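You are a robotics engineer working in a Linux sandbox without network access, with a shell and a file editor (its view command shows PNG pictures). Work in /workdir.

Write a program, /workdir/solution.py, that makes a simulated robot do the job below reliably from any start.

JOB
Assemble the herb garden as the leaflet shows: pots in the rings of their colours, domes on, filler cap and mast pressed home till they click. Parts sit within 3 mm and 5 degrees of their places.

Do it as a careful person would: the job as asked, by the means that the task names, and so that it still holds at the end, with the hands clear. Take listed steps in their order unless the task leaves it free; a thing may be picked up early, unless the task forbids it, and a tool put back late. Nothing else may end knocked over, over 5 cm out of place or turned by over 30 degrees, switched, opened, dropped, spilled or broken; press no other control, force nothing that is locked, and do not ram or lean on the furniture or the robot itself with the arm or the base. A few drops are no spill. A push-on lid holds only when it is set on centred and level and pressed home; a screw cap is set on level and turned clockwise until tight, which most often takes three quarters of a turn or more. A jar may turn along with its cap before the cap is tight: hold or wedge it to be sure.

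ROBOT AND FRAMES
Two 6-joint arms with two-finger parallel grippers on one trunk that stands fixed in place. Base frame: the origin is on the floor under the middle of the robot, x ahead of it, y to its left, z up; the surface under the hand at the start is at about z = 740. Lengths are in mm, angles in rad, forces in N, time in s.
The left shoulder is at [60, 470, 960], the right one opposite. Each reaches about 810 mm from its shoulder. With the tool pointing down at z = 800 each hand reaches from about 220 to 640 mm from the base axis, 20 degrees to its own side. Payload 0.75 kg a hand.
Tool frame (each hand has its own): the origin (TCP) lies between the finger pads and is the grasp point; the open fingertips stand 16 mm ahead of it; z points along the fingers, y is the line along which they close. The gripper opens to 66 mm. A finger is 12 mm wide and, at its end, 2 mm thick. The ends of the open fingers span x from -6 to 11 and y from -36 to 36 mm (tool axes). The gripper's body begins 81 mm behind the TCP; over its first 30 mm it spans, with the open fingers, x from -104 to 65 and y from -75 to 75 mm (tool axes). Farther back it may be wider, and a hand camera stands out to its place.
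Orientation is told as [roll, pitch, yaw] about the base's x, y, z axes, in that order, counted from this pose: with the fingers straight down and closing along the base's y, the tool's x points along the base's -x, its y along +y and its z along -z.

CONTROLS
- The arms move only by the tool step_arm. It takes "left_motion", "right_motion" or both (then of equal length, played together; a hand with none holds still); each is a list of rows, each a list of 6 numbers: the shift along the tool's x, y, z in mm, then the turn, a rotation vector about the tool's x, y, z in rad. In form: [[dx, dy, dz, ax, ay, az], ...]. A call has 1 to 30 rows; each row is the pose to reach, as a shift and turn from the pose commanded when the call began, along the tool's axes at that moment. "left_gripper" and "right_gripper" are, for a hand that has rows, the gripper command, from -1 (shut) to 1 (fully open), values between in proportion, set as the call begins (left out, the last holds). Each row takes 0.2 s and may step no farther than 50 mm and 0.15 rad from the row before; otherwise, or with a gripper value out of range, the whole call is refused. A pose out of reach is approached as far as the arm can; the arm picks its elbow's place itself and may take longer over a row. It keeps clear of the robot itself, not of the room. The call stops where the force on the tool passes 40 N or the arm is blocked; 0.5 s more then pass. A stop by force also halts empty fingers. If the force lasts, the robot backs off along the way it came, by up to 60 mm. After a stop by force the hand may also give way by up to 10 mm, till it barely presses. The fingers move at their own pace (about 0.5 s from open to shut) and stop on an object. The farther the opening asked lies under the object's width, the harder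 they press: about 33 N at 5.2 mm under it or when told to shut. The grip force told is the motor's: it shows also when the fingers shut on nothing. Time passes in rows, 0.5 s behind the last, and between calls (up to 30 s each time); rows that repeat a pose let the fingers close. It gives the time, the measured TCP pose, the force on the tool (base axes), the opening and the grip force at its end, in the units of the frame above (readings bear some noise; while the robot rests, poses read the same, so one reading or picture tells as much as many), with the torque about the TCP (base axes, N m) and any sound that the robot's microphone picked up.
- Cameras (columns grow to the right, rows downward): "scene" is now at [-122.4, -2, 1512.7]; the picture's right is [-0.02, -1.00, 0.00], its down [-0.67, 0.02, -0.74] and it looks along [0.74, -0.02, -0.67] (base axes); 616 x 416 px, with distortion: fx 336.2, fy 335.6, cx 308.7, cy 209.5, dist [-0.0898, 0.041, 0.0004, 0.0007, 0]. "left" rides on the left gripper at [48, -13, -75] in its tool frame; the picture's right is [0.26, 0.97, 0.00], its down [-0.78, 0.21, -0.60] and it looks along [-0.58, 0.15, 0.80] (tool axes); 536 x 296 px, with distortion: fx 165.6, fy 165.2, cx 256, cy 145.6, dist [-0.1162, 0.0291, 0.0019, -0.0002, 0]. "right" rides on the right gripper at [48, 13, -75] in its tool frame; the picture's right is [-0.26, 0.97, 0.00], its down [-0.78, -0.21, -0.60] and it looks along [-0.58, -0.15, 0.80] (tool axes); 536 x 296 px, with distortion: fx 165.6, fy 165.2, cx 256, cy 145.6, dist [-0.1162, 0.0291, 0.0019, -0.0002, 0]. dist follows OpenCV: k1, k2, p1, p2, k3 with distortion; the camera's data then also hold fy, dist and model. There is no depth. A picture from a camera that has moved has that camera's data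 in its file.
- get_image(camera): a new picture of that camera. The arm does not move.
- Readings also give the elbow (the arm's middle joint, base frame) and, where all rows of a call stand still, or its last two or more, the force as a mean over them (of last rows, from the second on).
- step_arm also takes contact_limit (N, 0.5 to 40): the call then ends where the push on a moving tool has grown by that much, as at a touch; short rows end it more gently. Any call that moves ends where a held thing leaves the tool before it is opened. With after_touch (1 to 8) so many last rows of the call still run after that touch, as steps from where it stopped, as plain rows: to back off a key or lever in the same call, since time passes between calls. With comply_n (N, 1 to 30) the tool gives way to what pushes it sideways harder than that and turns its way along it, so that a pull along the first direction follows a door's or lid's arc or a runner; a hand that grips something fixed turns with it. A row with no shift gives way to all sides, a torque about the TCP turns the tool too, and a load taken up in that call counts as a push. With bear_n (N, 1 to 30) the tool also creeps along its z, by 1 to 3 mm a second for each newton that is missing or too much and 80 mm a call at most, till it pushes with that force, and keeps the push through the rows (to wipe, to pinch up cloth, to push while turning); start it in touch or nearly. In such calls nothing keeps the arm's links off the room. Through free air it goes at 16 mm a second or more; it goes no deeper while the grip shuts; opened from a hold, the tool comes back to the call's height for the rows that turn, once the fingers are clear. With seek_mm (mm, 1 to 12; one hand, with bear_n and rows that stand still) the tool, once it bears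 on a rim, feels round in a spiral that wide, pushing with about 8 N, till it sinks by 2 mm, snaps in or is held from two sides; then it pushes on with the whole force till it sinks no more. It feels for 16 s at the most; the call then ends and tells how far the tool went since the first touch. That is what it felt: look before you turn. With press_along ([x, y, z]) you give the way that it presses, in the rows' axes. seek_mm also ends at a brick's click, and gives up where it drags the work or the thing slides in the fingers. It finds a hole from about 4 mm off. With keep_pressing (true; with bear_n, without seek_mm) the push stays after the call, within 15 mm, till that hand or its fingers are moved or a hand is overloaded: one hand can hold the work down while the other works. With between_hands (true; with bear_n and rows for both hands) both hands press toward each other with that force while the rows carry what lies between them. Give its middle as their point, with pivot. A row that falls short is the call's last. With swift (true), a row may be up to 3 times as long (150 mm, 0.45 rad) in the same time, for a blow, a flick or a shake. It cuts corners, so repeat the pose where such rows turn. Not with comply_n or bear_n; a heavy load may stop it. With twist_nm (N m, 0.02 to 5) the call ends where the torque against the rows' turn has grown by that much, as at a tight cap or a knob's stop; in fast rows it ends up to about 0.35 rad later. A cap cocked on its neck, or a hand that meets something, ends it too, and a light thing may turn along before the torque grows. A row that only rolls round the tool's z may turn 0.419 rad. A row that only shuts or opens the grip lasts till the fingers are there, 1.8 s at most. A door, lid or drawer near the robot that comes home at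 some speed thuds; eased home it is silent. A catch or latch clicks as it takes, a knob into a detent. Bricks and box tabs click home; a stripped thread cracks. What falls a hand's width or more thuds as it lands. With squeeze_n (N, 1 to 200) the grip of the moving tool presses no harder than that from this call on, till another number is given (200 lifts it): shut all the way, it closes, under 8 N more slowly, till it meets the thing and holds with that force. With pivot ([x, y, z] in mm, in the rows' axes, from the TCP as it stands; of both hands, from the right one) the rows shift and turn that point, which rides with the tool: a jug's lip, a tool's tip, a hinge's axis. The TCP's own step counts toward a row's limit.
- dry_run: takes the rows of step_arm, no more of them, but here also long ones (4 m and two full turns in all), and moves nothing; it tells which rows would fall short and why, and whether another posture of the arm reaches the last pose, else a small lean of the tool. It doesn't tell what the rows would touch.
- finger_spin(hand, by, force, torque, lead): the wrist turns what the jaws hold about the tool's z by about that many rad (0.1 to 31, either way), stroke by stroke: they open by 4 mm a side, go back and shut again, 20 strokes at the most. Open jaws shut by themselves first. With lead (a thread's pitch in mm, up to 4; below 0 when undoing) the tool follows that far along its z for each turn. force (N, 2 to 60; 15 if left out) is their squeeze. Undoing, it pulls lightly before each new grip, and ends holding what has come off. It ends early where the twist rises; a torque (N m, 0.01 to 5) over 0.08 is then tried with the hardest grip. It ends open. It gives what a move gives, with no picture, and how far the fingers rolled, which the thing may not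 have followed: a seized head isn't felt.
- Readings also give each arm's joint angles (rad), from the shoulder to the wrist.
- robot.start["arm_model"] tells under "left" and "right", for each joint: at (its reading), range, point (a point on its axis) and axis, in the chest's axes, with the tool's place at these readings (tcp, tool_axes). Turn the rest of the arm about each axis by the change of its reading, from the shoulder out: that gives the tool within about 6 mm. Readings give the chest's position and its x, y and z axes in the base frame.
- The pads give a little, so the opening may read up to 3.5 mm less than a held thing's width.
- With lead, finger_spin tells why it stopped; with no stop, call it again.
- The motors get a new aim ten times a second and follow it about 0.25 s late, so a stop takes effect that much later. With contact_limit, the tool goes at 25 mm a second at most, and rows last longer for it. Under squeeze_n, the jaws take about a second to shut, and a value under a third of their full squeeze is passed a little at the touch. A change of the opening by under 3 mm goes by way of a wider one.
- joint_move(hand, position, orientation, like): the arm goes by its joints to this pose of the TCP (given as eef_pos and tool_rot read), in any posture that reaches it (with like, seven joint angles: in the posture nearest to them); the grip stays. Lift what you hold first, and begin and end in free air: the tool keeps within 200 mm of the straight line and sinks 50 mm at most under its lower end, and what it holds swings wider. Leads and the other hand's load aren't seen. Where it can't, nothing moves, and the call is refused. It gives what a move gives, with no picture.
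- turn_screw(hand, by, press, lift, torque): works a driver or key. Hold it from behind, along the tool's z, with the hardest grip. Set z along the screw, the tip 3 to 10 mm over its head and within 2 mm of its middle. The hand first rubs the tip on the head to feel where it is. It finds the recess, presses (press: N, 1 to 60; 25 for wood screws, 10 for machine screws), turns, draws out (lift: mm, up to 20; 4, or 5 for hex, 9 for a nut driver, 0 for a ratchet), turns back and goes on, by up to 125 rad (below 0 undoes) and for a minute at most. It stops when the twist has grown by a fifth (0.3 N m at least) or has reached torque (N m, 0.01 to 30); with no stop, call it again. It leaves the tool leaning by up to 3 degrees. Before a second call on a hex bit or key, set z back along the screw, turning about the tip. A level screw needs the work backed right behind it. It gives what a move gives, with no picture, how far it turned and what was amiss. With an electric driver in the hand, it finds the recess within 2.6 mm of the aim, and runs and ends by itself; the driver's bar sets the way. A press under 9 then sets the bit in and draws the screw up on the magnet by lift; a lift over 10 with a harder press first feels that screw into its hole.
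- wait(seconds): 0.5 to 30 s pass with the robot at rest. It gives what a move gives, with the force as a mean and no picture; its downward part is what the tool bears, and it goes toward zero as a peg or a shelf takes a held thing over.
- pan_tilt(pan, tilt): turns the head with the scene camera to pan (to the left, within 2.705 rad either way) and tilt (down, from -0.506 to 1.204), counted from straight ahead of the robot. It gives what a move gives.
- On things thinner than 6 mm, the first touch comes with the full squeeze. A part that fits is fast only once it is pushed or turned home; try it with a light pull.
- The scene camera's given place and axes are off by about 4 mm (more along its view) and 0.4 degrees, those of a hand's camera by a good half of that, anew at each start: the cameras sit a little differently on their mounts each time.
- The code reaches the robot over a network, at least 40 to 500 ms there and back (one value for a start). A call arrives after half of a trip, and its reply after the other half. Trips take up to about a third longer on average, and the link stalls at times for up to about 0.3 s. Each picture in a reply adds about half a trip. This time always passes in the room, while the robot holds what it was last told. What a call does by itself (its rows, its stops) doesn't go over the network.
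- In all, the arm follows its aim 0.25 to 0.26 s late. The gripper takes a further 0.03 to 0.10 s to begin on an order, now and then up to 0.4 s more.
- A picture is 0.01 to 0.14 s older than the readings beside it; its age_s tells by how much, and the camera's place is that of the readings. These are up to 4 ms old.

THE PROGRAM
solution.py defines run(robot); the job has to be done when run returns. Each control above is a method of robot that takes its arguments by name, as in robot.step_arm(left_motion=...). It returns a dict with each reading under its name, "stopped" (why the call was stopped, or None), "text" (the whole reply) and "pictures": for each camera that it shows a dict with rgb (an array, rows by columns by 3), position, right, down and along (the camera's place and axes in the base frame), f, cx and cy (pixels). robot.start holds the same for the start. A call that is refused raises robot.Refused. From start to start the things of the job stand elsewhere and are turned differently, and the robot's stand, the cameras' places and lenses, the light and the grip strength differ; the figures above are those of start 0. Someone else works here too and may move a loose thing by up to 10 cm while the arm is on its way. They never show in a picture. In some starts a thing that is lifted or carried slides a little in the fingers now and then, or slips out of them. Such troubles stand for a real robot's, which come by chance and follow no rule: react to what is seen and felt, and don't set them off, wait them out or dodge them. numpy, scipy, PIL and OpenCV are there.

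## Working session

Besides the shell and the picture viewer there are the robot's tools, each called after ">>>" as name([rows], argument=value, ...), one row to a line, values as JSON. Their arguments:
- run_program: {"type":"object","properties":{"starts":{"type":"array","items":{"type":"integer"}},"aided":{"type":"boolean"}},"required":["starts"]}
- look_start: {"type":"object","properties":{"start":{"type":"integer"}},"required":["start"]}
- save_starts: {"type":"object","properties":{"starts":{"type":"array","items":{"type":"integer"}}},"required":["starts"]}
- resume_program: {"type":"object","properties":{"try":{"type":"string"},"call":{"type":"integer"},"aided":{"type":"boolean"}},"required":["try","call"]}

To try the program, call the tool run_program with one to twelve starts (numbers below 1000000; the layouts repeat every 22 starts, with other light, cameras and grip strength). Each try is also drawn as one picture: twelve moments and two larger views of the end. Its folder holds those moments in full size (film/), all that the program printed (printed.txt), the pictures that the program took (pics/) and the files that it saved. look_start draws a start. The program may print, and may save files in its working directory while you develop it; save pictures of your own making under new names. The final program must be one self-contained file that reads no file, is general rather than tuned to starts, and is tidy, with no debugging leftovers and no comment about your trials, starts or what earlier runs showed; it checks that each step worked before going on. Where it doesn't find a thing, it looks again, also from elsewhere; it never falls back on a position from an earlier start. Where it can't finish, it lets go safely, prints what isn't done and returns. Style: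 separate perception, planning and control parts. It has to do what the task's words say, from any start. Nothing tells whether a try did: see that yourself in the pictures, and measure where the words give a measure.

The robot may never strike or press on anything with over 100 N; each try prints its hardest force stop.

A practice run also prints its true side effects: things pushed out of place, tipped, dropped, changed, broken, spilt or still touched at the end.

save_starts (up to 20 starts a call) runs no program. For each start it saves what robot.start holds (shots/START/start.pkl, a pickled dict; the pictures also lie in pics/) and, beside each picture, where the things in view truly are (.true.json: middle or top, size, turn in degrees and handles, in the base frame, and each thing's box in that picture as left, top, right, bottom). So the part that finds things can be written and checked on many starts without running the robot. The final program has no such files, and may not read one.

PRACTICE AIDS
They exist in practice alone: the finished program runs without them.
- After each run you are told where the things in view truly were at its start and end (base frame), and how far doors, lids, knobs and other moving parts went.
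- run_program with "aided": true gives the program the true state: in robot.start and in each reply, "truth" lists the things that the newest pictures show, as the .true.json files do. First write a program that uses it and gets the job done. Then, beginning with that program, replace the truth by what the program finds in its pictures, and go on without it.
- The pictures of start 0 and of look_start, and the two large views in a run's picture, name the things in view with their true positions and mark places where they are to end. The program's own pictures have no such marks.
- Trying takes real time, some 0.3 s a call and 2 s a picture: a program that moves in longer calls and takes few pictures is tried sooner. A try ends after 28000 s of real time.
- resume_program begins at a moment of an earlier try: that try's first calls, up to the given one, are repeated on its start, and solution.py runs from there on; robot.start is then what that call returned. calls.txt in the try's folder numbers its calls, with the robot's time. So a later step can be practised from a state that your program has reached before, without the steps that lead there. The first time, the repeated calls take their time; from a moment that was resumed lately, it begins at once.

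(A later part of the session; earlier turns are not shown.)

```bash
cd /workdir; cat src/a_geometry.py src/c_parts.py
```

```text
"""Assembles the herb garden: float, deck, filler cap, pots, domes, mast, lamp.

The file has five parts: geometry, part models, perception, planning, control.
Lengths are in mm and angles in rad. A pose is a 4 x 4 matrix.
"""
import itertools
import re
from contextlib import suppress
from functools import cached_property, partial

import cv2
import numpy as np
from numpy.linalg import inv
from scipy.linalg import block_diag
from scipy.spatial import ConvexHull
from scipy.spatial.distance import cdist
from scipy.spatial.transform import Rotation

# ======================================================================
# Geometry
# ======================================================================

TABLE_Z = 740.0
X, Y, Z = np.eye(3)
DEG = np.pi / 180
FINGERS_DOWN = np.diag([-1.0, 1, -1])


def norm(v):
    return float(np.linalg.norm(v))


def unit(v):
    v = np.asarray(v, float)
    return v / np.maximum(np.linalg.norm(v, axis=-1, keepdims=True), 1e-12)


def rot(vector):
    return cv2.Rodrigues(np.asarray(vector, float))[0]


def rotvec(matrix):
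    return Rotation.from_matrix(matrix).as_rotvec()


def pose(position=(0, 0, 0), rotation=None):
    out = np.eye(4)
    out[:3, 3] = position
    if rotation is not None:
        out[:3, :3] = rotation
    return out


def upright(x, y, z=TABLE_Z, yaw=0.0):
    return pose((x, y, z), rot(Z * yaw))


def leaning(position, heading, lean, spin=0.0):
    """A tool pose whose fingers lean from straight down toward the heading."""
    return pose(position, rot(Z * heading) @ rot(-Y * lean) @ rot(Z * spin) @ FINGERS_DOWN)


def apply(T, points):
    return np.asarray(points, float) @ T[:3, :3].T + T[:3, 3]


def shifted(T, vector):
    return pose(T[:3, 3] + vector, T[:3, :3])


def lifted(T, height):
    return shifted(T, Z * height)


def nudged(T, twist):
    """T shifted by twist[:3] and turned about its origin by twist[3:] (outer axes)."""
    return pose(T[:3, 3] + twist[:3], rot(twist[3:]) @ T[:3, :3])


def twist_between(A, B):
    return np.r_[B[:3, 3] - A[:3, 3], rotvec(B[:3, :3] @ A[:3, :3].T)]


def yaw_of(T):
    return float(np.arctan2(T[1, 0] - T[0, 1], T[0, 0] + T[1, 1]))


def tilt_of(T):
    return float(np.arccos(np.clip(T[2, 2], -1, 1)))


def levelled(T, z=None):
    return upright(T[0, 3], T[1, 3], T[2, 3] if z is None else z, yaw_of(T))


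def slid(T, target):
    """T after a level shift and a turn about the vertical have brought it to the target."""
    return pose((*target[:2, 3], T[2, 3]), rot(Z * twist_between(T, target)[5]) @ T[:3, :3])


def slack_of(shift, lift, tilt, yaw):
    """The root covariance of a pose from spreads in mm and degrees."""
    return np.diag([shift, shift, lift, tilt * DEG, tilt * DEG, yaw * DEG])


def turn_between(a, b):
    """The smallest rotation that takes direction a to direction b."""
    axis = np.cross(a, b)
    return rot(unit(axis) * np.arctan2(norm(axis), a @ b))


def lattice(xs, ys, zs):
    return np.array(list(itertools.product(xs, ys, zs)), float)


def hoop(radius, z, centre=(0, 0)):
    return [(centre[0] + radius * np.cos(a), centre[1] + radius * np.sin(a), z) for a in np.arange(10) * np.pi / 5]


class Solid:
    """A convex body, given by points on it."""

    def __init__(self, points):
        self.points = np.asarray(points, float)
        planes = ConvexHull(self.points).equations
        self.planes = planes[np.unique(planes.round(4), axis=0, return_index=True)[1]]

    def distance(self, points):
        """A lower bound of each point's distance; below zero inside."""
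        return (self.planes[:, :3] @ points.T + self.planes[:, 3:]).max(0)

    def hides(self, points, eye, grow):
        start = self.planes[:, :3] @ eye + self.planes[:, 3] - grow
        rate = (points - eye) @ self.planes[:, :3].T
        rate = np.where(np.abs(rate) < 1e-9, 1e-9, rate)
        crossing = -start / rate
        enter = np.where(rate < 0, crossing, 0.0).max(1).clip(0)
        leave = np.where(rate > 0, crossing, 1.0).min(1).clip(None, 1)
        return enter < leave


def box(xs, ys, zs):
    return Solid(lattice(xs, ys, zs))


def lathe(profile, centre=(0, 0)):
    """The convex body of revolution through the (radius, height) pairs."""
    turns = np.arange(16) * np.pi / 8
    return Solid([(centre[0] + r * np.cos(a), centre[1] + r * np.sin(a), z)
                  for r, z in profile for a in turns])


# A finger as convex pieces in the tool frame, with y counted outward from its pad.
FINGER = [
    Solid([(x, y, 15.6) for x in (-1.2, 8.4) for y in (0, 3.2)]
          + [(x, y, z) for x, z in ((-25, -52), (20, -40)) for y in (5.5, 26.5)]),
    Solid([(16 + 10.5 * np.cos(a), y, -50 + 10.5 * np.sin(a))
           for a in np.arange(12) * np.pi / 6 for y in (6.5, 26.6)]),
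    box((-18.5, 19), (7, 26.5), (-85, -45)),
]


def finger_outline(opening):
    """The straight stretches of both fingers' outlines, as a hand's camera sees them."""
    shape = Shape(2.0)
    stretches = [((-1.24, -0.27, 15), (-23.81, 5.95, -48), (-1, -0.5, 0)),
                 ((-0.24, -0.27, 15.71), (7.7, -0.27, 15.71), (0, -1, 0)),
                 ((8.7, 3.04, 15), (16.29, 18.1, -22), (1, 0, 0.3)),
                 ((-18.14, 7.3, -59), (-18.14, 7.3, -66), (-1, -0.5, 0)),
                 ((25.52, 14, -44), (25.52, 25, -44), (1, 0, 1))]
    for mirror in ((1, 1, 1), (1, -1, 1)):
        for a, b, outward in stretches:
            shape.line((a + Y * opening / 2) * mirror, (b + Y * opening / 2) * mirror,
                       np.multiply(outward, mirror), "dark")
    return shape


RIM_Z = 72.0
LEDGE_Z = 62.0
GAUGE_XY = (104.0, 30.0)
SOCKET_XY = (0.0, 88.0)
NECK_XY = (104.0, -28.0)
RING_XY = {"green": (-92.0, 14.0), "yellow": (-26.0, 14.0), "purple": (40.0, 14.0)}
DECK_TOP = 6.0
HANDLE_XY = (-26.0, -40.0)
TENON_Z = 200.0


def trough_shape():
    shape = Shape(4.0)
    shape.rectangle((-140, 140), (-70, 70), RIM_Z, "rim", corner=10)
    shape.rectangle((-133, 133), (-63, 63), RIM_Z, "bright", side=-1, corner=3)
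    shape.rectangle((-140, 140), (-70, 70), 0, "pale", corner=10, weight=0.5)
    shape.line((-19, 107, RIM_Z), (19, 107, RIM_Z), Y, "rim")
    shape.rectangle((-8.5, 8.5), (79.5, 96.5), RIM_Z, "bright", side=-1, weight=2)
    shape.circle(16.2, 22.4, "bright", side=-1, centre=GAUGE_XY, weight=0.5)
    shape.circle(19.2, 22.4, "bright", centre=GAUGE_XY, weight=0.5)
    for side in (1, -1):
        shape.line((19 * side, 72, RIM_Z), (19 * side, 107, RIM_Z), side * X, "rim")
        for thickness, top in ((7, RIM_Z), (13, LEDGE_Z)):
            shape.solids += [box((140 * side, (140 - thickness) * side), (-70, 70), (0, top)),
                             box((-140, 140), (70 * side, (70 - thickness) * side), (0, top))]
    shape.solids += [box((-139, 139), (-69, 69), (-1, 3)), box((-19, 19), (70, 107), (0, RIM_Z))]
    along = np.linspace(-130, 130, 7)
    shape.mark("pale", 2, lattice(along, (-60, -20, 20, 60), (RIM_Z,)), lattice(along, (-66,), (12,)))
    shape.mark("table", 1, lattice(along, (-86,), (0,)), lattice((-156, 156), (-20, 20, 60), (RIM_Z,)))
    shape.mark("table", 0.3, lattice((-120, -80, -45, 45, 80, 120), (84,), (RIM_Z,)))
    return shape


def deck_shape():
    shape = Shape(4.0)
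    shape.block((-132.3, 132.3), (-62.1, 62.1), (0.7, DECK_TOP), "pale")
    for colour, centre in RING_XY.items():
        shape.circle(32, DECK_TOP + 0.3, colour, centre=centre)
        shape.circle(24.9, DECK_TOP + 0.3, colour, side=-1, centre=centre, weight=0.5)
    shape.circle(6.9, DECK_TOP, "bright", side=-1, centre=GAUGE_XY, weight=2)
    shape.circle(9, 18, "bright", side=-1, centre=NECK_XY, weight=2)
    shape.circle(12.9, DECK_TOP, "dark", centre=NECK_XY)
    x, y = HANDLE_XY
    shape.solids += [box((x - 30, x + 30), (y - 6, y + 6), (DECK_TOP, 30)),
                     lathe([(12.6, DECK_TOP), (12.6, 15), (11, 18)], NECK_XY)]
    along = np.linspace(-122, 122, 7)
    shape.mark("pale", 2, lattice(along, (-54, -30, 55), (DECK_TOP,)), lattice((84, 122), (0, 30), (DECK_TOP,)))
    shape.mark("table", 1, lattice(along, (-76, 76), (0,)), lattice((-146, 146), (-45, 0, 45), (0,)))
    shape.mark("pale", -1, *(hoop(14, DECK_TOP, centre) for centre in RING_XY.values()))
    return shape


def pot_shape(colour):
    shape = Shape(2.5)
    shape.circle(27.5, 57.5, "any")
    shape.circle(24.5, 58, "dark")
    shape.circle(27.5, 46, "any", weight=0.5)
    shape.circle(19.2, 0, colour)
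    shape.flank((27.5, 46), (27.5, 57.5), colour)
    shape.flank((19.2, 0), (23.1, 46), colour)
    shape.solids += [lathe([(27.5, 46), (27.5, 58)]), lathe([(19.2, 0), (23.1, 46)]),
                     lathe([(8, 58), (15, 63), (15, 70), (8, 75)])]
    shape.mark(colour, 2, hoop(12, 4))
    shape.mark(colour, 1, hoop(25, 50))
    shape.mark(colour, -2, hoop(62, 30))
    return shape


def cap_shape():
    shape = Shape(2.0)
    shape.circle(18, 0, "blue")
    shape.circle(14.2, 0, "dark", weight=2)
    shape.circle(17.5, 17, "any")
    shape.flank((18, 0), (18, 16), "blue")
    shape.solids += [lathe([(18, 0), (18, 16), (17.5, 17)])]
    shape.mark("blue", 1, hoop(12, 4), hoop(12, 14))
    shape.mark("blue", -1, hoop(36, 9))
    return shape


def float_shape():
    shape = Shape(2.0)
    shape.circle(15, 0, "orange")
    shape.circle(15, 18, "any")
    shape.flank((15, 0), (15, 18), "orange")
    shape.flank((5, 18), (5, 66), "any")
    shape.flank((5, 66), (5, 78), "orange")
    shape.solids += [lathe([(15, 0), (15, 18)]), lathe([(5, 0), (5, 82)])]
    shape.mark("orange", 2, hoop(9, 5))
    shape.mark("pale", 1, lattice((0,), (0,), (36, 44, 52)))
    shape.mark("orange", 1, (0, 0, 74))
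    shape.mark("orange", -2, hoop(34, 9))
    return shape


def dome_shape():
    shape = Shape(2.0)
    shape.circle(8.7, 43, "bright", weight=1.5)
    shape.circle(8.7, 39.3, "bright")
    shape.band([(24, 8), (24, 10.7), (22, 8)], "bright")
    shape.circle(22.6, 0, "any", weight=0.3)
    shape.solids += [lathe([(23.5, 8), (23.5, 26), (8, 39)]), lathe([(8.7, 39.3), (8.7, 43)])]
    shape.mark("spot", 1, hoop(3, 42))
    shape.mark("glint", 1, hoop(23, 9))
    shape.mark("glint", -1, hoop(31, 9))
    shape.mark("table", 0.5, hoop(46, 20))
    return shape


def mast_shape():
    shape = Shape(3.0)
    shape.block((-7.9, 7.9), (-7.9, 7.9), (0, TENON_Z), "any", weight=0.7, ridged=True)
    shape.creases = [crease for crease in shape.creases if crease[0][:, 2].any()]  # the foot looks like the socket
    shape.block((-6.05, 6.05), (-6.05, 6.05), (TENON_Z - 2, 230), "dark", rounding=1.3, weight=2)
    shape.rectangle((-6.05, 6.05), (-6.05, 6.05), TENON_Z + 0.1, "dark", weight=3)
    along = np.linspace(10, 220, 8)
    shape.mark("table", -1, lattice((0,), (0,), along))
    shape.mark("table", 1, lattice((-22, 22), (0,), along))
    shape.mark("black", 0.3, (0, 0, 215))
    return shape


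def holder_shape():
    shape = Shape(4.0)
    shape.block((-35, 35), (-35, 35), (0, 40), "pale")
    shape.mark("wood", 1, hoop(28, 6))
    shape.mark("table", -1, lattice((-29, 0, 29), (-29, 29), (4, 38)))
    shape.mark("table", 1, hoop(66, 20))
    shape.mark("wood", -1, hoop(66, 20))
    return shape


def leaflet_shape():
    shape = Shape(8.0)
    foot, top = np.array([210.0, 0, 0]), np.array([210.0, 168, 250])
    shape.line(foot * (-1, 1, 1), foot, -Y, "pale")
    for mirror in ((1, 1, 1), (-1, 1, 1)):
        shape.line(foot * mirror, top * mirror, X * mirror, "bright")
    shape.solids += [Solid([corner * (side, 1, 1) for corner in (foot, top, top * (1, 1, 0)) for side in (1, -1)])]
    along = np.linspace(-198, 198, 9)
    shape.mark("pale", 2, lattice(along, (7,), (10,)), lattice(along, (40,), (60,)), lattice(along, (120,), (180,)))
    shape.mark("table", 1, lattice(along, (-18,), (0,)), lattice((-232, 232), (0, 30, 60, 90), (0,)))
    return shape


def lamp_shape():
    """The lamp's origin lies at the mouth of the hole in its collar."""
    shape = Shape(3.0)
    shape.block((-110.5, 110.5), (-94.7, -54.2), (0, 16.2), "dark", rounding=4.7)
    shape.block((-16, 16), (-16, 16), (0, 30), "dark", weight=2)
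    shape.block((-11.8, 11.8), (-58.5, -13.5), (0, 18), "dark", rounding=1)
    shape.rectangle((-6.8, 6.8), (-6.8, 6.8), 30, "dark", weight=2)
    shape.circle(5.8, 16.6, "bright", centre=(87, -74.5))
    shape.rectangle((-101, 101), (-87, -62), -0.3, "bright")
    along = np.linspace(-102, 102, 8)
    shape.mark("black", 2, lattice(along, (-86, -64), (10,)))
    shape.mark("black", 1, lattice((-7, 7), (-34, -9, 9), (16,)))
    shape.mark("black", -2, lattice(along, (-115,), (8,)), lattice((-90, -50, 50, 90), (-24, 11), (8,)),
               lattice((-128, 128), (-74,), (8,)))
    return shape


def block_shape(*solids):
    shape = Shape(1.0)
    shape.solids += solids
    return shape


def hand_shape(opening):
    fingers = [Solid((piece.points + Y * opening / 2) * (1, side, 1)) for piece in FINGER for side in (1, -1)]
    return block_shape(box((-40, 40), (-75, 75), (-111, -81)), box((-104, 65), (-35, 35), (-220, -81)), *fingers)


STAND = block_shape(box((-400, 165), (-400, 400), (0, 915)))
TROUGH = trough_shape()
DECK = deck_shape()
POTS = {colour: pot_shape(colour) for colour in RING_XY}
CAP = cap_shape()
FLOAT = float_shape()
DOME = dome_shape()
MAST = mast_shape()
HOLDER = holder_shape()
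LEAFLET = leaflet_shape()
LAMP = lamp_shape()

PINCH = np.array([3.0, 0, 9.0])
FINGERTIP = np.array([8.0, 0, 15.6])


def grips_at(point, leans, heading=0.0):
    """Tool poses that pinch at the point, one for each lean (degrees), the best first."""
    return [leaning(point, heading, lean * DEG) @ pose(-PINCH) for lean in leans]


def both_rolls(point, leans, heading=0.0):
    """Those grips, and the same with the hand rolled over."""
    return grips_at(point, leans, heading) + grips_at(point, np.negative(leans), heading + np.pi)


class Part:
    """How a part is held and where it goes.

    It looks the same after a turn by 1 / folds, sits at `seat` on its base,
    first meets the base when it is `entry` above that seat, and is lined up `clear` above that.
    Where it hides its seat from the hand that holds it, the other hand watches: `watch` gives
    the point to look at, and the headings and leans (degrees) of the viewpoints, all counted from the seat.
    A tight part without a lead-in goes in corner first: `corner` gives that corner's
    x and y, and how far above the seat it meets the hole. A `loose` part has to be centred by hand.
    It can rest on the table at the `tilts` (degrees about its x axis, the steadiest first);
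    the `spare_grips` serve only to move it or to turn it over.
    """

    def __init__(self, shape, hand, grips, folds, base, seat, entry, clear=4, watch=None, corner=None,
                 loose=False, clicks=False, tilts=(0,), spare_grips=()):
        self.shape, self.hand, self.grips = shape, hand, grips
        self.turns = [upright(0, 0, 0, 2 * np.pi * k / folds) for k in range(folds)]
        self.base, self.seat, self.entry, self.clear = base, pose(seat), entry, clear
        self.watch, self.corner, self.loose, self.clicks = watch, corner, loose, clicks
        self.tilts, self.spare_grips = tilts, list(spare_grips)


def grip_width(shape, grip):
    return shape.width_at(apply(grip, PINCH), grip[:3, 1])


ROUND = 24
# The deck goes in against the trough's left and rear walls; the pots make up for that within their play.
POT_XY = {colour: (x + 1.2, y - 0.85) for colour, (x, y) in RING_XY.items()}
PARTS = {
    "float": Part(FLOAT, "right", grips_at((0, 0, 70), (20, 30, 10, 40, 50)), ROUND, "trough", (*GAUGE_XY, 10), 12,
                  tilts=(0, 99, 90), spare_grips=both_rolls((0, 0, 11), (40, 52, 62, 95))
                  + both_rolls((0, 0, 7), (125,)) + both_rolls((0, 0, 45), (60, 95, 130))),
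    "deck": Part(DECK, "left", grips_at((*HANDLE_XY, 18), (15, 25, 5, 35)), 1, "trough", (0, 0, LEDGE_Z), 30,
                 watch=((80, 10, 15), (131, 35), (181, 28)), corner=(132, 62, 10),
                 spare_grips=both_rolls((*HANDLE_XY, 18), (15, 35), np.pi) + grips_at((*HANDLE_XY, 18), (55,), np.pi)
                 + grips_at((*HANDLE_XY, 18), (45, 55))),
    "cap": Part(CAP, "right", grips_at((0, 0, 12), (15, 25, 5, 35, 45)), ROUND, "deck", (*NECK_XY, 6.3), 12,
                loose=True, clicks=True, tilts=(0, 90, 180),
                spare_grips=both_rolls((0, 0, 11), (35, 55)) + both_rolls((0, 0, 8.5), (90,))
                + both_rolls((0, 0, 6), (125, 145, 170))),
    **{colour + " pot": Part(POTS[colour], "right", grips_at((0, 0, 57.5), (20, 30, 10, 40, 50)), ROUND,
                             "deck", (*xy, -40), 46, loose=True, tilts=(0, 80),
                             spare_grips=both_rolls((0, 0, 50), (35, 50, 65, 80, 110, 130)))
       for colour, xy in POT_XY.items()},
    **{colour + " dome": Part(DOME, "right", grips_at((0, 0, 22), (25, 35, 15, 45, 5)), ROUND,
                              "deck", (*xy, 10.7), 8, corner=(-16, 16, 8), loose=True, tilts=(0, 180, 90),
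                              spare_grips=both_rolls((0, 0, 16), (35, 55, 90, 125, 145)))
       for colour, xy in RING_XY.items()},
    "mast": Part(MAST, "right", grips_at((0, 0, 170), (45, 40, 50)) + grips_at((-3, 0, 170), (58,)), 4,
                 "trough", (*SOCKET_XY, 22), 50, clear=7, watch=((0, 0, 58), (23, 35), (76, 30)), clicks=True,
                 tilts=(90, 0), spare_grips=both_rolls((-3, 0, 115), (70, 90, 110))
                 + both_rolls((-3, 0, 170), (75, 90)) + both_rolls((-3, 0, 60), (90, 110, 130))),
    "lamp": Part(LAMP, "left", grips_at((0, -30.5, 13.5), (45, 40, 49, 35), np.pi / 2)
                 + grips_at((-32, -74.5, 11), (35, 42, 25)), 1, "mast", (0, 0, TENON_Z), 30,
                 watch=((0, 0, 15), (128, 32), (202, 32)), tilts=(0, -90, 170),
                 spare_grips=both_rolls((0, -30.5, 5), (135, 145, 190), np.pi / 2)
                 + both_rolls((0, -33.5, 12), (0, 20, -30), np.pi / 2) + grips_at((0, -33.5, 14), (55,), np.pi / 2)
                 + both_rolls((32, -74.5, 11), (20, 42), np.pi) + both_rolls((-32, -74.5, 11), (20,))
                 + both_rolls((32, -74.5, 3), (145,), np.pi) + both_rolls((-32, -74.5, 3), (145,))),
}
SHAPES = {"trough": TROUGH, "leaflet": LEAFLET, "holder": HOLDER, **{name: part.shape for name, part in PARTS.items()}}
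```

```bash
cd /workdir; cat src/e_layout.py src/e_survey.py; cat dev/base.py dev/devlib.py dev/res.sh dev/build.sh dev/reach.py
```

```text
class Layout:
    """Where each thing is believed to be, which parts have been handled, and which are fitted."""

    TOOL_SLACK = slack_of(2.0, 2.0, 0.7, 0.7)
    PLAY = slack_of(0.7, 0.3, 0.3, 0.3)

    def __init__(self):
        self.where = {}
        self.handled = set()
        self.fitted = []

    def things(self, *without):
        return [(SHAPES[name], T) for name, T in self.where.items() if name not in without]

    def seat(self, name):
        return self.where[PARTS[name].base] @ PARTS[name].seat

    def on_table(self, name):
        return name in self.where and SHAPES[name].lowest(self.where[name]) < TABLE_Z + 9

    def put(self, name, T):
        """Note a thing's pose; the fitted parts move with the trough."""
        if name == "trough":
            for rider in self.fitted:
                self.where[rider] = T @ inv(self.where[name]) @ self.where[rider]
        self.where[name] = T

    def correct(self, name, T):
        """Take over a sighting's place and heading; the thing rests as it did."""
        self.put(name, slid(self.where[name], T))

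    def expected(self, view, name, doubt):
        return Fit(view.tool, self.TOOL_SLACK).carrying(inv(view.tool) @ self.where[name],
                                                        slack_of(doubt, 0.1, 0.1, doubt / 3))

    def fit(self, view, name, prior, screens=()):
        view.screens = self.things(name) + list(screens)
        return locate([view], SHAPES[name], prior)

    def sight(self, view, name, doubt=2.0, screens=()):
        """Find a thing in a hand's picture, with the help of what it sits on; doubt is in mm.

        Gives None where the picture should show the thing plainly and does not.
        """
        base = self.sight(view, PARTS[name].base, doubt, screens) if name in self.fitted else None
        prior = base.carrying(PARTS[name].seat, self.PLAY) if base else self.expected(view, name, doubt)
        fit = self.fit(view, name, prior, screens)
        if fit.support > (0.33 if base or doubt < 2 or tilt_of(fit.T) > 45 * DEG else 0.45) and fit.count > 20:
            return fit
        is_hidden = len(Outline(view, SHAPES[name], prior.T)) < 70
        return prior if is_hidden and (base or name not in self.fitted) else None

    def track(self, view, name, anchor, slack, loose, screens=(), sags=(0,)):
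        """Find a part within the slack of an anchor pose, or within the loose slack if it has tipped, slid or sagged.

        The anchor has a slack of its own and takes its share of what the picture shows.
        Gives the part's pose with its slack against the anchor, and the anchor's pose; or None.
        """
        fit = self.fit(view, name, anchor.loosened(slack), screens)
        if fit.support < 0.8:
            reach = anchor.loosened(loose).slack
            wide = [self.fit(view, name, Fit(lifted(anchor.T, -sag), reach), screens) for sag in sags]
            best = max(wide, key=Fit.weight)
            if best.support > fit.support + 0.1 and best.weight() > 1.35 * fit.weight():
                fit, slack = self.fit(view, name, Fit(best.T, reach), screens), loose
        if fit.support < 0.35 or fit.count < 15:
            return None
        own = slack @ slack.T
        total = own + anchor.slack @ anchor.slack.T
        share, moved = own @ inv(total), twist_between(anchor.T, fit.T)
        remaining = own - share @ (total - fit.slack @ fit.slack.T) @ share.T
        return Fit(fit.T, np.linalg.cholesky(remaining), fit.support), nudged(anchor.T, moved - share @ moved)


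def slip_slack(tool, held):
    """How a held part may shift between the flat pads: along them, and about the line they close on."""
    spread = np.kron(np.eye(2), tool[:3, :3]) @ np.diag([4, 0.3, 4, 0.4 * DEG, 7 * DEG, 0.4 * DEG])
    return Fit(tool @ pose(PINCH), spread).carrying(pose(-PINCH) @ held, slack_of(1.5, 1.5, 1.0, 1.0)).slack


def squared(held, grip):
    """A gripped part's pose in the tool once the pads have centred it and lined it up."""
    pinch = held @ grip @ pose(PINCH)
    return pose(pinch[:3, 3] * (1, 0, 1), turn_between(pinch[:3, 1], Y) @ pinch[:3, :3]) @ inv(grip @ pose(PINCH))


# Colours as log(red / green), log(blue / green) and log brightness, counted from the shaded table's; and their spreads.
COLOURS = {
    "table": ((0.0, 0.0, 0.0), (0.07, 0.07, 0.35)),
    "sunlit": ((0.08, 0.02, 0.45), (0.06, 0.07, 0.25)),
    "pale": ((0.24, 0.09, 0.45), (0.06, 0.09, 0.25)),
    "wood": ((0.36, -0.1, 0.3), (0.06, 0.09, 0.25)),
    "black": ((0.17, 0.15, -0.95), (0.12, 0.12, 0.4)),
    "green": ((-0.43, -0.42, -0.7), (0.16, 0.2, 0.4)),
    "yellow": ((0.39, -0.97, -0.2), (0.12, 0.25, 0.4)),
    "purple": ((0.54, 0.71, -0.6), (0.18, 0.22, 0.4)),
    "blue": ((-0.35, 0.62, -0.15), (0.2, 0.2, 0.4)),
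    "orange": ((0.56, -0.38, 0.1), (0.12, 0.14, 0.3)),
}


def highlights(view):
    """Maps of what is brighter than its surroundings and under 30 mm wide: in some direction, and in all."""
    red, width = log_light(view.light[..., 0]), int(30 * view.focal[0] / (1.4 * (view.eye[2] - TABLE_Z))) | 1
    row, diagonal = np.ones((1, width), np.uint8), np.eye(int(0.71 * width) | 1, dtype=np.uint8)
    square, *lines = (cv2.morphologyEx(red, cv2.MORPH_TOPHAT, kernel)
                      for kernel in (row.T @ row, row, row.T, diagonal, diagonal[::-1]))
    return {"glint": (square / 0.3).clip(0, 1), "spot": (np.min(lines, axis=0) / 0.2).clip(0, 1)}


class Overview:
    """Searches the whole table in one view, by the colours of the things' marks and then by their edges."""

    CELL = 3
    BORDER = 90
    XS = np.arange(200, 910, 2 * CELL)
    YS = np.arange(-620, 621, 2 * CELL)

    def __init__(self, view, known):
        self.view = view
        log = np.log(view.rgb + 12)
        pixels = view.project(lattice(self.XS[15:-20:3], self.YS[25:-25:3], (TABLE_Z,)))
        samples = view.sample(log, pixels[view.is_open(pixels)][None])[0]
        greenness = samples[:, 1] - samples[:, 0]
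        log -= np.median(samples[greenness >= np.median(greenness)], axis=0)
        features = np.dstack([log[..., 0] - log[..., 1], log[..., 2] - log[..., 1], log.mean(2)])
        likeness = {name: np.exp(-0.5 * (((features - middle) / spread) ** 2).sum(2))
                    for name, (middle, spread) in COLOURS.items()}
        self.maps = {name: value / (sum(likeness.values()) + 0.02) for name, value in likeness.items()}
        self.maps["table"] += self.maps["sunlit"]
        self.maps.update(highlights(view))
        self.unknown = view.blocked.astype(np.uint8)
        self.plans, view.screens = {}, []
        for shape, T in known:
            self.cover(shape, T)

    def cover(self, shape, T):
        """Take a thing's pixels out of the search."""
        self.view.screens.append((shape, T))
        for solid in shape.solids:
            corners = np.rint(self.view.project(apply(T, solid.points))).astype(np.int32)
            cv2.fillConvexPoly(self.unknown, cv2.convexHull(corners), 1)
        self.plans.clear()

    def plan(self, colour, z):
        """How well the picture shows the colour over each cell of the level plane at height z."""
        if (colour, z) not in self.plans:
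            xs, ys = (axis[0] + self.CELL * np.arange(-self.BORDER, 2 * len(axis) + self.BORDER)
                      for axis in (self.XS, self.YS))
            pixels = self.view.project(np.dstack([*np.meshgrid(xs, ys, indexing="ij"), np.full((len(xs), len(ys)), z)]))
            known = np.where(self.unknown, 0.15, self.maps[colour]).astype(np.float32)
            self.plans[colour, z] = np.where(self.view.is_open(pixels), self.view.sample(known, pixels), 0.15)
        return self.plans[colour, z]

    def scores(self, shape, rest):
        """How well the marks fit, up to 1, when the shape rests like that at each place on the table."""
        total = 0.0
        for colour, weight, points in shape.marks:
            for x, y, z in apply(rest, points):
                i, j = self.BORDER + round(x / self.CELL), self.BORDER + round(y / self.CELL)
                plan = self.plan(colour, 2 * round(z / 2))
                total = total + weight / len(points) * plan[i:i + 2 * len(self.XS):2, j:j + 2 * len(self.YS):2]
        return total / sum(max(weight, 0) for _, weight, _ in shape.marks)

    def find(self, shape, tilt, yaws, least, least_score=0.4):
        """The fits of the shape resting at that tilt that have at least that support and score, the likeliest first."""
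        rest = shape.resting(tilt)
        rests = [upright(0, 0, 0, yaw * DEG) @ rest for yaw in yaws]
        scores = np.array([self.scores(shape, rest) for rest in rests])
        merits = {}
        for _ in range(24 if tilt else 12):
            k, i, j = np.unravel_index(scores.argmax(), scores.shape)
            if scores[k, i, j] < max(least_score, max(merits.values(), default=0) - (1.1 if tilt else 0.95)):
                break
            guess = shifted(rests[k], (self.XS[i], self.YS[j], 0))
            fit = locate([self.view], shape, Fit(guess, slack_of(6, 0.1, 0.1, 5)))
            if fit.support > least and fit.count > 15:
                fit.T, merits[fit] = slid(guess, fit.T), scores[k, i, j] + fit.support
            scores[np.abs(np.subtract(yaws, yaws[k])) < 13, max(i - 4, 0):i + 5, max(j - 4, 0):j + 5] = -1
        return sorted(merits, key=merits.get, reverse=True)

    def find_thing(self, name, may_have_fallen):
        """The pose of the thing, or None. Of the ways to rest that fit well, the one that explains most counts."""
        shape, (yaws, least) = SHAPES[name], SEARCHES[name]
        fits = self.find(shape, 0, yaws, min(least, 0.58) if may_have_fallen else least)[:1]
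        for tilt in filter(None, PARTS[name].tilts if may_have_fallen else ()):
            fits += self.find(shape, tilt, yaws if tilt == 180 else range(0, 360, 15 if len(yaws) == 1 else 6), 0.58)
        if not fits:
            return None
        best = max(fits, key=lambda fit: fit.support)
        is_close = norm(best.T[:3, 3] - self.view.eye) < 400
        return max((fit for fit in fits if fit.support > best.support - (0.14 if is_close else 0.05)), key=Fit.weight).T


# The things that stand on the table, the plainest first: their possible yaws, and the support that they need.
SEARCHES = {
    "trough": (range(-150, -29, 5), 0.42),
    "deck": (range(0, 360, 6), 0.6),
    **{colour + " pot": ((0,), 0.55) for colour in RING_XY},
    "float": ((0,), 0.6),
    "cap": ((0,), 0.65),
    "holder": (range(0, 90, 15), 0.6),
    "lamp": (range(0, 360, 6), 0.6),
    "leaflet": (range(-130, -49, 5), 0.3),
    "mast": (range(0, 90, 15), 0.7),
    **{colour + " dome": ((0,), 0.72) for colour in RING_XY},
}


def seems_moved(layout, view, screens, name):
    """Whether the view should show the thing at its noted place and does not."""
    T, view.screens = layout.where[name], layout.things(name) + screens
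    fit = refine([view], SHAPES[name], T, Fit(T, slack_of(4, 0.1, 0.1, 2)), (3, 2, 1.5))
    shift = twist_between(T, fit.T)
    in_sight = len(Outline(view, SHAPES[name], T)) > 30
    return in_sight and (fit.support < 0.42 or norm(shift[:3]) + 100 * norm(shift[3:]) > 14)


def mast_in_holder(layout, view):
    """The pose of the mast if the view shows it standing in its holder, or None."""
    if "holder" not in layout.where:
        return None
    fit = locate([view], MAST, Fit(lifted(layout.where["holder"], 8), slack_of(3, 0.1, 0.7, 1)))
    return levelled(fit.T, TABLE_Z + 8) if fit.support > 0.65 else None


def search(layout, view, screens, names):
    """Look for the named things all over the table; gives those that the view does not show."""
    overview = Overview(view, screens + layout.things(*names, *(layout.fitted if "trough" in names else [])))
    missing = []
    for name in (name for name in SEARCHES if name in names):
        T = mast_in_holder(layout, view) if name == "mast" else None
        if T is None and (name != "mast" or name in layout.handled):
            T = overview.find_thing(name, name in layout.handled)
        if T is None:
            missing.append(name)
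            continue
        layout.put(name, T)
        for thing in [name] + (layout.fitted if name == "trough" else []):
            overview.cover(SHAPES[thing], layout.where[thing])
    return missing


def hunches(layout, view, screens, name):
    """The poses at which the view hints that a thing stands, where glare or shade keeps it from showing plainly."""
    if name == "mast":
        return [lifted(layout.where["holder"], 8)] if "holder" in layout.where else []
    yaws, least = SEARCHES[name]
    fits = Overview(view, screens + layout.things()).find(SHAPES[name], 0, yaws, least - 0.25, 0.2)
    return [fit.T for fit in fits]
import sys,glob,pickle,json
for f in sorted(glob.glob('/workdir/src/[a-y]_*.py')): exec(compile(open(f).read(),f,'exec'))
np.set_printoptions(precision=2,suppress=True,linewidth=200)
def draw(view,items,scale=3,crop=True,rot180=False,pad=15,size=None):
    im=cv2.resize(view.rgb.astype(np.uint8),None,fx=scale,fy=scale,interpolation=cv2.INTER_CUBIC)[:,:,::-1].copy()
    allp=[]
    for shape,T in items:
        o=Outline(view,shape,T)
        if not len(o): continue
        d,c=o.match(1.5)
        for p,dd,cc in zip(o.pixels,d,c):
            cv2.circle(im,tuple(np.rint((p+0.5)*scale-0.5).astype(int)),1,(0,255,0) if cc>0.15 and abs(dd)<0.9 else (0,0,255),-1)
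        allp.append(o.pixels)
    if crop and allp:
        a=np.vstack(allp); lo=((a.min(0)-pad).clip(0)*scale).astype(int); hi=((a.max(0)+pad)*scale).astype(int)
        im=im[lo[1]:hi[1],lo[0]:hi[0]]
    if rot180: im=im[::-1,::-1].copy()
    return im
def montage(ims,cols,out='/workdir/m.png',cell=(400,300),labels=None):
    w,h=cell; M=np.zeros((h*((len(ims)+cols-1)//cols),w*cols,3),np.uint8)
    for k,i in enumerate(ims):
        s=min(w/i.shape[1],h/i.shape[0]); i=cv2.resize(i,(max(1,int(i.shape[1]*s)),max(1,int(i.shape[0]*s))),interpolation=cv2.INTER_AREA if s<1 else cv2.INTER_LINEAR)
        if labels: cv2.putText(i,str(labels[k]),(2,12),0,0.45,(0,255,255),1)
        M[k//cols*h:k//cols*h+i.shape[0],k%cols*w:k%cols*w+i.shape[1]]=i
    cv2.imwrite(out,M)
def wrap(angle, period=2 * np.pi): return (angle + period / 2) % period - period / 2
R0=np.diag([-1.,1,-1])
def rotm(rpy): return Rotation.from_euler('xyz',rpy).as_matrix()@R0
_cams={}
def handcam(start,h):
    if (start,h) not in _cams:
        d=pickle.load(open(f'/workdir/shots/{start}/start.pkl','rb'))
        _cams[start,h]=HandCamera(d['pictures'][h],pose(d[h+'_eef_pos'],rotm(d[h+'_tool_rot'])),d[h+'_opening'])
    return _cams[start,h]
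def load(run,start=''):
    p=glob.glob(f'/workdir/runs/{run:03d}_start{start}'+('' if start!='' else '*'))[0]; start=int(p.split('start')[1]); out=[]
    for e in pickle.load(open(p+'/log.pkl','rb')):
        c=handcam(start,e['hand']); v=c.view(e['pic'],c.read_tool(e['pic']),e['read'][e['hand']+'_opening']); v.e=e; v.start=start; out.append(v)
    return out
def things(start):
    T={}
    for c in ['scene','left','right']:
        for t in json.load(open(f'/workdir/shots/{start}/pics/000_{c}.true.json'))['things']: T[(t['name'],tuple(t['centre']))]=t
    return list(T.values())
OFF={'herb trough':(0,-18.5),'grow lamp':(0,39.5)}
def tpose(t):
    T=upright(t['centre'][0],t['centre'][1],t['foot_top_z'][0],t['yaw']*DEG)
    return T@pose((*OFF.get(t['name'],(0,0)),0))
def true(start,name,i=0): return tpose([t for t in things(start) if t['name']==name][i])
NAMES = {'herb trough': 'trough', 'pot deck': 'deck', 'grow lamp': 'lamp', 'lamp mast': 'mast', 'mast holder': 'holder', 'float gauge': 'float', 'filler cap': 'cap', 'basil pot': 'green pot', 'thyme pot': 'yellow pot', 'sage pot': 'purple pot', 'seedling dome': 'dome'}
def tposes(truth):
    out={}; k=0
    for t in truth or []:
        n=NAMES.get(t['name'])
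        if n is None: continue
        if n=='dome': n=list(RING_XY)[k]+' dome'; k+=1
        out[n]=tpose(t)
    return out
def deg(t): return np.r_[t[:3],t[3:]/DEG]
def views(run,start,only=None):
    L=pickle.load(open(f'/workdir/runs/{run:03d}_start{start}/log.pkl','rb')); out=[]; cams={}
    for k,e in enumerate(L['views']):
        if only is not None and k not in only: out.append(None); continue
        if e['hand']=='scene': v=View(e['pic'])
        else:
            h=e['hand']
            if h not in cams:
                c=HandCamera.__new__(HandCamera); c.mount=e['mount']; w=View(e['pic'],pose(rotation=rot(X*np.pi))); c.size=w.rgb.shape[1::-1]
                px=np.stack(np.meshgrid(*(np.arange(0.5,n,2) for n in c.size)),-1); c.rays=apply(c.mount@w.camera,w.on_plane(px,-200)); c.masks={}; cams[h]=c
            v=cams[h].view(e['pic'],e['tool'],e['opening'])
        v.e=e; v.tag=e['tag']; v.hand=e['hand']; v.W=tposes(e['truth']); v.start=start; out.append(v)
    return out
def crop(v,p,r,scale=4):
    c=v.project(np.array(p,float)); k=max(8,int(r*v.focal[0]/norm(v.eye-p))); x,y=np.rint(c).astype(int)
    im=np.pad(v.rgb.astype(np.uint8),((400,400),(400,400),(0,0)))[np.clip(y,-200,500)+400-k:np.clip(y,-200,500)+400+k,np.clip(x,-200,700)+400-k:np.clip(x,-200,700)+400+k,::-1]
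    im=cv2.resize(im,None,fx=scale,fy=scale,interpolation=cv2.INTER_CUBIC)
    return im if v.hand=='scene' else im[::-1,::-1].copy()
def state(run,start,step):
    d=pickle.load(open(f'/workdir/runs/{run:03d}_start{start}/state_{step.replace(" ","_")}.pkl','rb')); job=Job.__new__(Job); b=job.body=Body.__new__(Body); job.layout=b.layout=Layout(); job.layout.__dict__.update(d['layout']); job.arms=b.arms={}; b.__dict__.update(d.get('body',{}))
    for s in d['arms']:
        a=job.arms[s]=Arm.__new__(Arm); a.__dict__.update(d['arms'][s])
    return job
def pic(run,start,name):
    p=f'/workdir/runs/{run:03d}_start{start}/pics/{name}'; d=json.load(open(p+'.json')); d['rgb']=cv2.imread(p+'.png')[:,:,::-1].copy(); return d
def sv(s):
    out=[]
    for e in pickle.load(open(f'/workdir/dev/sv/{s}.pkl','rb')):
        v=View(e['pic'],e['cam']); v.blocked=np.unpackbits(e['blocked'])[:v.blocked.size].reshape(v.blocked.shape).astype(bool); v.W=dict(e['W']); v.hand=e['hand']; v.i=e['i']
        if 'holder' not in v.W and 'mast' in v.W: v.W['holder']=lifted(v.W['mast'],-8)
        out.append(v)
    return out
SV=sorted(int(f.split('/')[-1][:-4]) for f in glob.glob('/workdir/dev/sv/*.pkl'))
SUN=[1070,1036,1174,518,1035,1114,1192,1123,1090,377,374]


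# ---- development aids ----
import pickle, time, traceback, sys
np.set_printoptions(precision=2, suppress=True, linewidth=200)
VIEWS, CALLS, TAG = [], [], ['']
say = print
def wrap(angle, period=2 * np.pi): return (angle + period / 2) % period - period / 2
LOG = []
def print(*a, **k): LOG.append(' '.join(' '.join(str(x) for x in a).split()))
class Logged:
    def __init__(s, r): s.r = r; s.start = r.start; s.Refused = r.Refused
    def __getattr__(s, name):
        def call(**k):
            o = getattr(s.r, name)(**k)
            CALLS.append(dict(name=name, args=k, tag=TAG[0], out={a: b for a, b in o.items() if a != 'pictures'}))
            if name == 'get_image' and k['camera'] == 'scene':
                VIEWS.append(dict(hand='scene', pic=o['pictures']['scene'], tag=TAG[0], truth=o.get('truth'), call=len(CALLS)))
            if name == 'get_image': s.last_image = o
            if name not in ('get_image',):
                ex = [l for l in o['text'].split('\n') if l.strip() and not l.startswith(('left_', 'right_', 'chest', 'head', 'time_s', 'truth', 'left joints', 'right joints'))]
                if ex or o.get('stopped'): print('   [%d %s]' % (CALL0[0] + len(CALLS), name), str(ex)[:200])
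            return o
        return call
_look = Arm.look
def look(self):
    v = _look(self); o = self.link.robot.last_image
    VIEWS.append(dict(hand=self.side, pic=o['pictures'][self.side], tool=v.tool, read_q=self.read_q.copy(), mount=self.camera.mount, opening=self.opening, tag=TAG[0], truth=o.get('truth'), call=len(CALLS)))
    return v
Arm.look = look
def dump(extra=None):
    open('log.txt', 'w').write('\n'.join(LOG) + '\n')
    pickle.dump(dict(views=VIEWS, calls=CALLS, extra=extra), open('log.pkl', 'wb'))
NAMES = {'herb trough': 'trough', 'pot deck': 'deck', 'grow lamp': 'lamp', 'lamp mast': 'mast', 'mast holder': 'holder', 'float gauge': 'float', 'filler cap': 'cap', 'basil pot': 'green pot', 'thyme pot': 'yellow pot', 'sage pot': 'purple pot', 'seedling dome': 'dome'}
def truth_poses(truth):
    out = {}; k = 0
    for t in truth:
        n = NAMES.get(t['name'])
        if n is None: continue
        if n == 'dome': n = list(RING_XY)[k] + ' dome'; k += 1
        T = upright(t['centre'][0], t['centre'][1], t['foot_top_z'][0], t['yaw'] * DEG)
        out[n] = T @ pose((0, {'trough': -18.5, 'lamp': 39.5}.get(n, 0), 0))
    return out
def deg(t): return np.r_[t[:3], t[3:] / DEG]

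def wrap_print(cls, name, fn):
    old = getattr(cls, name)
    def new(self, *a, **k):
        r = old(self, *a, **k); fn(self, r, *a, **k); return r
    setattr(cls, name, new)
FITS = []
wrap_print(Arm, 'note', lambda self, r, reply: setattr(self, 'reply', reply))
_locate = locate
def locate(views, shape, prior):
    f = _locate(views, shape, prior); n = [k for k, s in SHAPES.items() if s is shape]
    if n and VIEWS:
        VIEWS[-1].setdefault('fits', []).append((n[0], f.T, f.support, f.count, prior.T)); FITS.append('%s %.2f/%d' % (n[0], f.support, f.count))
    return f
def fits():
    s = ' | '.join(FITS); FITS.clear(); return s
def _m(self, r, **k):
    rel = self.offset(); arm = self.arm
    print('  v%d off' % (len(VIEWS) - 1), rel[:3, 3], 'rot', np.array([rel[0, 2], rel[1, 2], wrap(yaw_of(rel), 2 * np.pi / len(self.part.turns))]) / DEG, 'F', arm.reply[arm.side + '_contact_force'], fits(), true_offset(arm.link.robot.last_image.get('truth'), self.name))
def true_offset(truth, name):
    if not truth: return ''
    key = 'seedling dome' if 'dome' in name else [k for k, v in NAMES.items() if v == name][0]
    W = truth_poses(truth); ts = [t for t in truth if t['name'] == key]
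    if 'trough' not in W or not ts: return ''
    S = W['trough']; chainl = []; n = name
    while n != 'trough': chainl.append(n); n = PARTS[n].base
    for n in chainl[::-1]: S = S @ PARTS[n].seat
    if name == 'lamp': S = S @ pose((0, -39.5, 0))
    t = min(ts, key=lambda t: norm(t['centre'] - S[:3, 3]))
    return 'TRUE %s tilt %s' % (apply(inv(S), t['centre']) - Z * t['size'][2] / 2, t['tilt'])
wrap_print(Fitting, 'measure', _m)
wrap_print(Job, 'close_in', lambda self, r, arm, name, grip, **k: print('  v%d close_in' % (len(VIEWS) - 1), name, deg(twist_between(r @ grip, arm.tool)), 'lean %.0f' % (np.arccos(-arm.tool[2, 2]) / DEG), fits()))
wrap_print(Body, 'check_hold', lambda self, r, arm: print('  v%d holds' % (len(VIEWS) - 1), arm.cargo, 'opening', arm.opening, 'tilt %.1f' % (tilt_of(arm.tool @ arm.held) / DEG), 'slip', apply(r, PINCH) - PINCH, '%.1f' % (norm(rotvec(r[:3, :3])) / DEG), fits()))
wrap_print(Body, 'calibrate', lambda self, r: print('cal', [a.offsets / DEG for a in self.arms.values()], fits()[-250:], errors(self)))
wrap_print(Job, 'seen_offset', lambda self, r, name, eye: print('  v%d seated' % (len(VIEWS) - 1), None if r is None else deg(twist_between(np.eye(4), r)), fits()))
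def errors(body):
    t = body.link.robot.last_image.get('truth')
    if not t: return ''
    W = truth_poses(t); out = []
    for n, T in body.layout.where.items():
        if n in W and n not in body.layout.fitted:
            R = min((W[m] for m in W if 'dome' in m), key=lambda R: norm(T - R)) if 'dome' in n else W[n]
            out.append('%s %.0f' % (n, norm((T - R)[:2, 3])))
    return ', '.join(out)
_search = search
def search(layout, view, screens, names):
    r = _search(layout, view, screens, names); fits(); print('  v%d search' % (len(VIEWS) - 1), names if len(names) < 10 else 'all', 'missing', r); return r
def _t(T): return '(%.0f %.0f %.0f) tilt %.0f' % (*T[:3, 3], tilt_of(T) / DEG)
def _truth(job, name):
    key = 'seedling dome' if 'dome' in name else [k for k, v in NAMES.items() if v == name][0]
    return [(t['centre'], t['tilt']) for t in job.link.robot.last_image.get('truth') or [] if t['name'] == key]
wrap_print(Body, 'inspect', lambda self, r, name: print('  inspected', name, SHAPES[name].middle(self.layout.where[name]), _t(self.layout.where[name]), 'TRUE', _truth(self, name)))
wrap_print(Job, 'put_down', lambda self, r, arm: print('  put down', [(n, _t(T)) for n, T in self.layout.where.items() if n in self.layout.handled and n not in self.layout.fitted], 'lean %.0f' % (np.arccos(-arm.tool[2, 2]) / DEG)))
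def report(job):
    t = job.link.robot.get_image(camera='scene').get('truth')
    return {n: true_offset(t, n) for n in job.layout.fitted} if t else {}
CALL0 = [0]
def save_state(job, key):
    d = dict(layout=job.layout.__dict__, arms={s: {k: v for k, v in a.__dict__.items() if k not in ('link', 'camera', 'reply')} for s, a in job.arms.items()},
             cams={s: {k: v for k, v in a.camera.__dict__.items() if k != 'masks'} for s, a in job.arms.items()}, call=CALL0[0] + len(CALLS),
             body={k: v for k, v in job.body.__dict__.items() if k not in ('link', 'arms', 'layout')})
    open('state_%s.pkl' % key.replace(' ', '_'), 'wb').write(pickle.dumps(d)); print('== %s: call %d, t=%.0f' % (key, d['call'], max([0] + [c['out'].get('time_s', 0) for c in CALLS[-6:]])))
def load_state(robot, path):
    d = pickle.load(open(path, 'rb')); job = Job.__new__(Job); body = job.body = Body.__new__(Body); body.head = Body.HEAD_POSES[0]; body.head_mount = np.eye(4); body.__dict__.update(d.get('body', {}))
    job.link = body.link = Link(robot); job.layout = body.layout = Layout(); job.layout.__dict__.update(d['layout']); job.arms = body.arms = {}; CALL0[0] = d['call']
    for s in d['arms']:
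        a = job.arms[s] = Arm.__new__(Arm); a.__dict__.update(d['arms'][s]); a.link = job.link; job.link.arms.append(a); a.camera = HandCamera.__new__(HandCamera); a.camera.__dict__.update(d['cams'][s]); a.camera.masks = {}; a.reply = {}
    return job
JOB = [None]; COUNT = {}
_attempt, _survey, _recover = Job.attempt, Body.survey, Job.recover
def attempt(self, title, step):
    JOB[0] = self; TAG[0] = title.split(' the')[0]; return _attempt(self, title, step)
def survey(self, *a, **k):
    n = COUNT[TAG[0]] = COUNT.get(TAG[0], -1) + 1; save_state(JOB[0], TAG[0] + str(n or '')); _survey(self, *a, **k); fits()
def recover(self, regrip):
    say(LOG[-1][:150]); print('SETBACK', fits(), '' if sys.exc_info()[0] is Setback else traceback.format_exc()[-600:]); _recover(self, regrip)
Job.attempt, Body.survey, Job.recover = attempt, survey, recover
def run(robot):
    robot = Logged(robot); t0 = time.time()
    try:
        if RESUME:
            job = load_state(robot, '/workdir/runs/%s/state_%s.pkl' % (RESUME[0], RESUME[1].replace(' ', '_'))); steps = job.steps()
            if 'HOOK' in globals(): HOOK(job)
            steps = steps[[RESUME[1].startswith(t.split(' the')[0]) for t, _ in steps].index(True):][:RESUME[2] if len(RESUME) > 2 else 99]
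            say('done' if all(job.attempt(*s) for s in steps) else 'FAILED')
        else:
            job = Job(robot); job.assemble(); say(LOG[-1])
        print(report(job))
    except Exception: print(traceback.format_exc()); say('CRASH', traceback.format_exc()[-200:])
    print('real %.0f s' % (time.time() - t0)); dump()
wrap_print(Fitting, 'insert', lambda self, r, aim: print('  INSERT', self.name, r))
_press = Arm.press
def press(self, depth, newtons):
    a = self.tool; _press(self, depth, newtons); print('  PRESS %.1f %d moved' % (depth, newtons), apply(self.tool, FINGERTIP) - apply(a, FINGERTIP), 'F', self.reply[self.side + '_contact_force'], self.link.catch)
Arm.press = press
#!/bin/bash
# res.sh [RUNDIR step [nsteps]] : builds the dev solution, with resume if given
cd /workdir/dev
if [ -n "$1" ]; then echo "RESUME = ('$1', '$2', ${3:-99})" > cfg.py; grep "== $2:" ../runs/$1/log.txt; else echo "RESUME = None" > cfg.py; fi
./build.sh devlib.py cfg.py
#!/bin/bash
# build.sh [dev files...] -> solution.py
cd /workdir; cat src/[a-z]_*.py > solution.py
for f in "$@"; do cat dev/$f >> solution.py; done
python -m py_compile solution.py && wc -l solution.py
from base import *
j=state(55,411,'lamp'); name=sys.argv[1]; part=PARTS[name]; arm=j.arms[part.hand]; seat=j.layout.seat(name); room=j.body.room(arm,name,'leaflet','holder',*(['mast'] if name!='lamp' else []))
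if len(sys.argv)>2: part.spare_grips+=eval(sys.argv[2])
R=Regrasp(part,seat,room)
for yaw in ((-58,-75,-90,-100,-111,-125) if name=='lamp' else (-110,-90,-75) if name=='mast' else (0,)):
    row=[]
    for x in range(700,861,20):
        T=upright(x,280,TABLE_Z,yaw*DEG)@pose((0,39.5,0)) if name=='lamp' else upright(x,-250 if name=='mast' else -370,TABLE_Z+8*(name=='mast'),yaw*DEG)
        if best_grip(part,T,seat,room)[0]<np.inf: row.append('  ok'); continue
        r=R.next_grip(T)
        row.append('   -' if r is None else '%3d%s'%([np.allclose(r[1],t@g,atol=1e-3) for g in R.grips for t in part.turns].index(True)//len(part.turns),' ' if np.allclose(*r) else 's'))
    print('%5d'%yaw,*row,flush=True)
```

```bash
cd /workdir; ls runs | tail -30; ls runs/*058*543* runs/*058*541* | head -40; tail -30 runs/*058*543*/printed.txt; wc -l runs/*058*543*/calls.txt
```

```text
055_start412
055_start413
056_start414
056_start415
056_start416
056_start417
056_start418
056_start433
057_start524
057_start525
057_start526
057_start527
057_start528
057_start529
057_start530
057_start531
057_start532
057_start533
057_start534
058_start535
058_start536
058_start537
058_start538
058_start539
058_start540
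058_start541
058_start542
058_start543
058_start544
058_start545
runs/058_start541:
calls.txt
film
film.png
pics
printed.txt
solution.py

runs/058_start543:
calls.txt
film
film.png
pics
printed.txt
solution.py
lamp, attempt 1: the left arm cannot reach there
lamp, attempt 2: no way to hold the lamp
lamp, attempt 3: no way to hold the lamp
lamp, attempt 4: no way to hold the lamp
lamp, attempt 5: no way to hold the lamp
lamp, attempt 6: no way to hold the lamp
Not done: lamp, pressing lamp
450 runs/058_start543/calls.txt
```

```bash
cd /workdir; cat dev/calls.py; ls runs/058_start543/pics | tail -50 | grep png; tail -50 runs/058_start543/calls.txt | cut -c1-170
```

```text
import sys,pickle,numpy as np
np.set_printoptions(precision=2,suppress=True,linewidth=220)
run,start,a,b=map(int,sys.argv[1:5])
L=pickle.load(open(f'/workdir/runs/{run:03d}_start{start}/log.pkl','rb'))
off=int(sys.argv[5]) if len(sys.argv)>5 else 0
for i,c in enumerate(L['calls'],1+off):
    if a<=i<=b:
        o=c['out']; s=[k for k in ('left','right') if k+'_motion' in c['args']]
        if c['name']!='step_arm': print(i,c['name'],c['args']); continue
        s=s[0]; m=np.array(c['args'][s+'_motion'])
        print(i,s,len(m),'last',m[-1],'g',c['args'].get(s+'_gripper'),'pos',o[s+'_eef_pos'],'rot',o[s+'_tool_rot'],'F',o[s+'_contact_force'],'op',o[s+'_opening'],o.get('heard') or '',o.get('stopped') or '')
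429_right.png
430_left.png
432_right.png
433_left.png
435_right.png
436_left.png
438_right.png
439_left.png
443_left.png
447_scene.png
449_right.png
451_right.png
453_right.png
455_right.png
457_right.png
462_scene.png
464_left.png
466_left.png
468_left.png
470_left.png
476_scene.png
479_scene.png
482_scene.png
485_scene.png
488_scene.png
401 587.6 s step_arm
402 589.0 s step_arm
403 590.7 s step_arm
404 590.8 s get_image
405 595.7 s step_arm
406 602.0 s step_arm
407 602.1 s get_image
408 607.0 s step_arm
409 607.1 s get_image
410 609.1 s step_arm
411 609.2 s get_image
412 610.7 s step_arm
413 610.8 s get_image
414 612.0 s step_arm
415 612.1 s get_image
416 613.3 s step_arm
417 613.5 s get_image
418 614.6 s step_arm
419 618.3 s step_arm
420 620.1 s step_arm
421 624.8 s step_arm
422 624.9 s get_image
423 635.8 s step_arm
424 635.9 s get_image
425 637.8 s step_arm
426 637.9 s get_image
427 639.3 s step_arm
428 639.4 s get_image
429 640.7 s step_arm
430 640.8 s get_image
431 642.1 s wait
432 643.3 s wait
433 644.7 s step_arm
434 646.5 s step_arm
435 651.8 s step_arm
436 651.9 s get_image
437 660.1 s wait
438 661.2 s wait
439 661.4 s get_image
440 669.4 s wait
441 670.5 s wait
442 670.6 s get_image
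443 678.8 s wait
444 679.9 s wait
445 680.0 s get_image
446 687.8 s wait
447 688.9 s wait
448 689.0 s get_image
449 696.7 s wait
450 697.8 s wait
```

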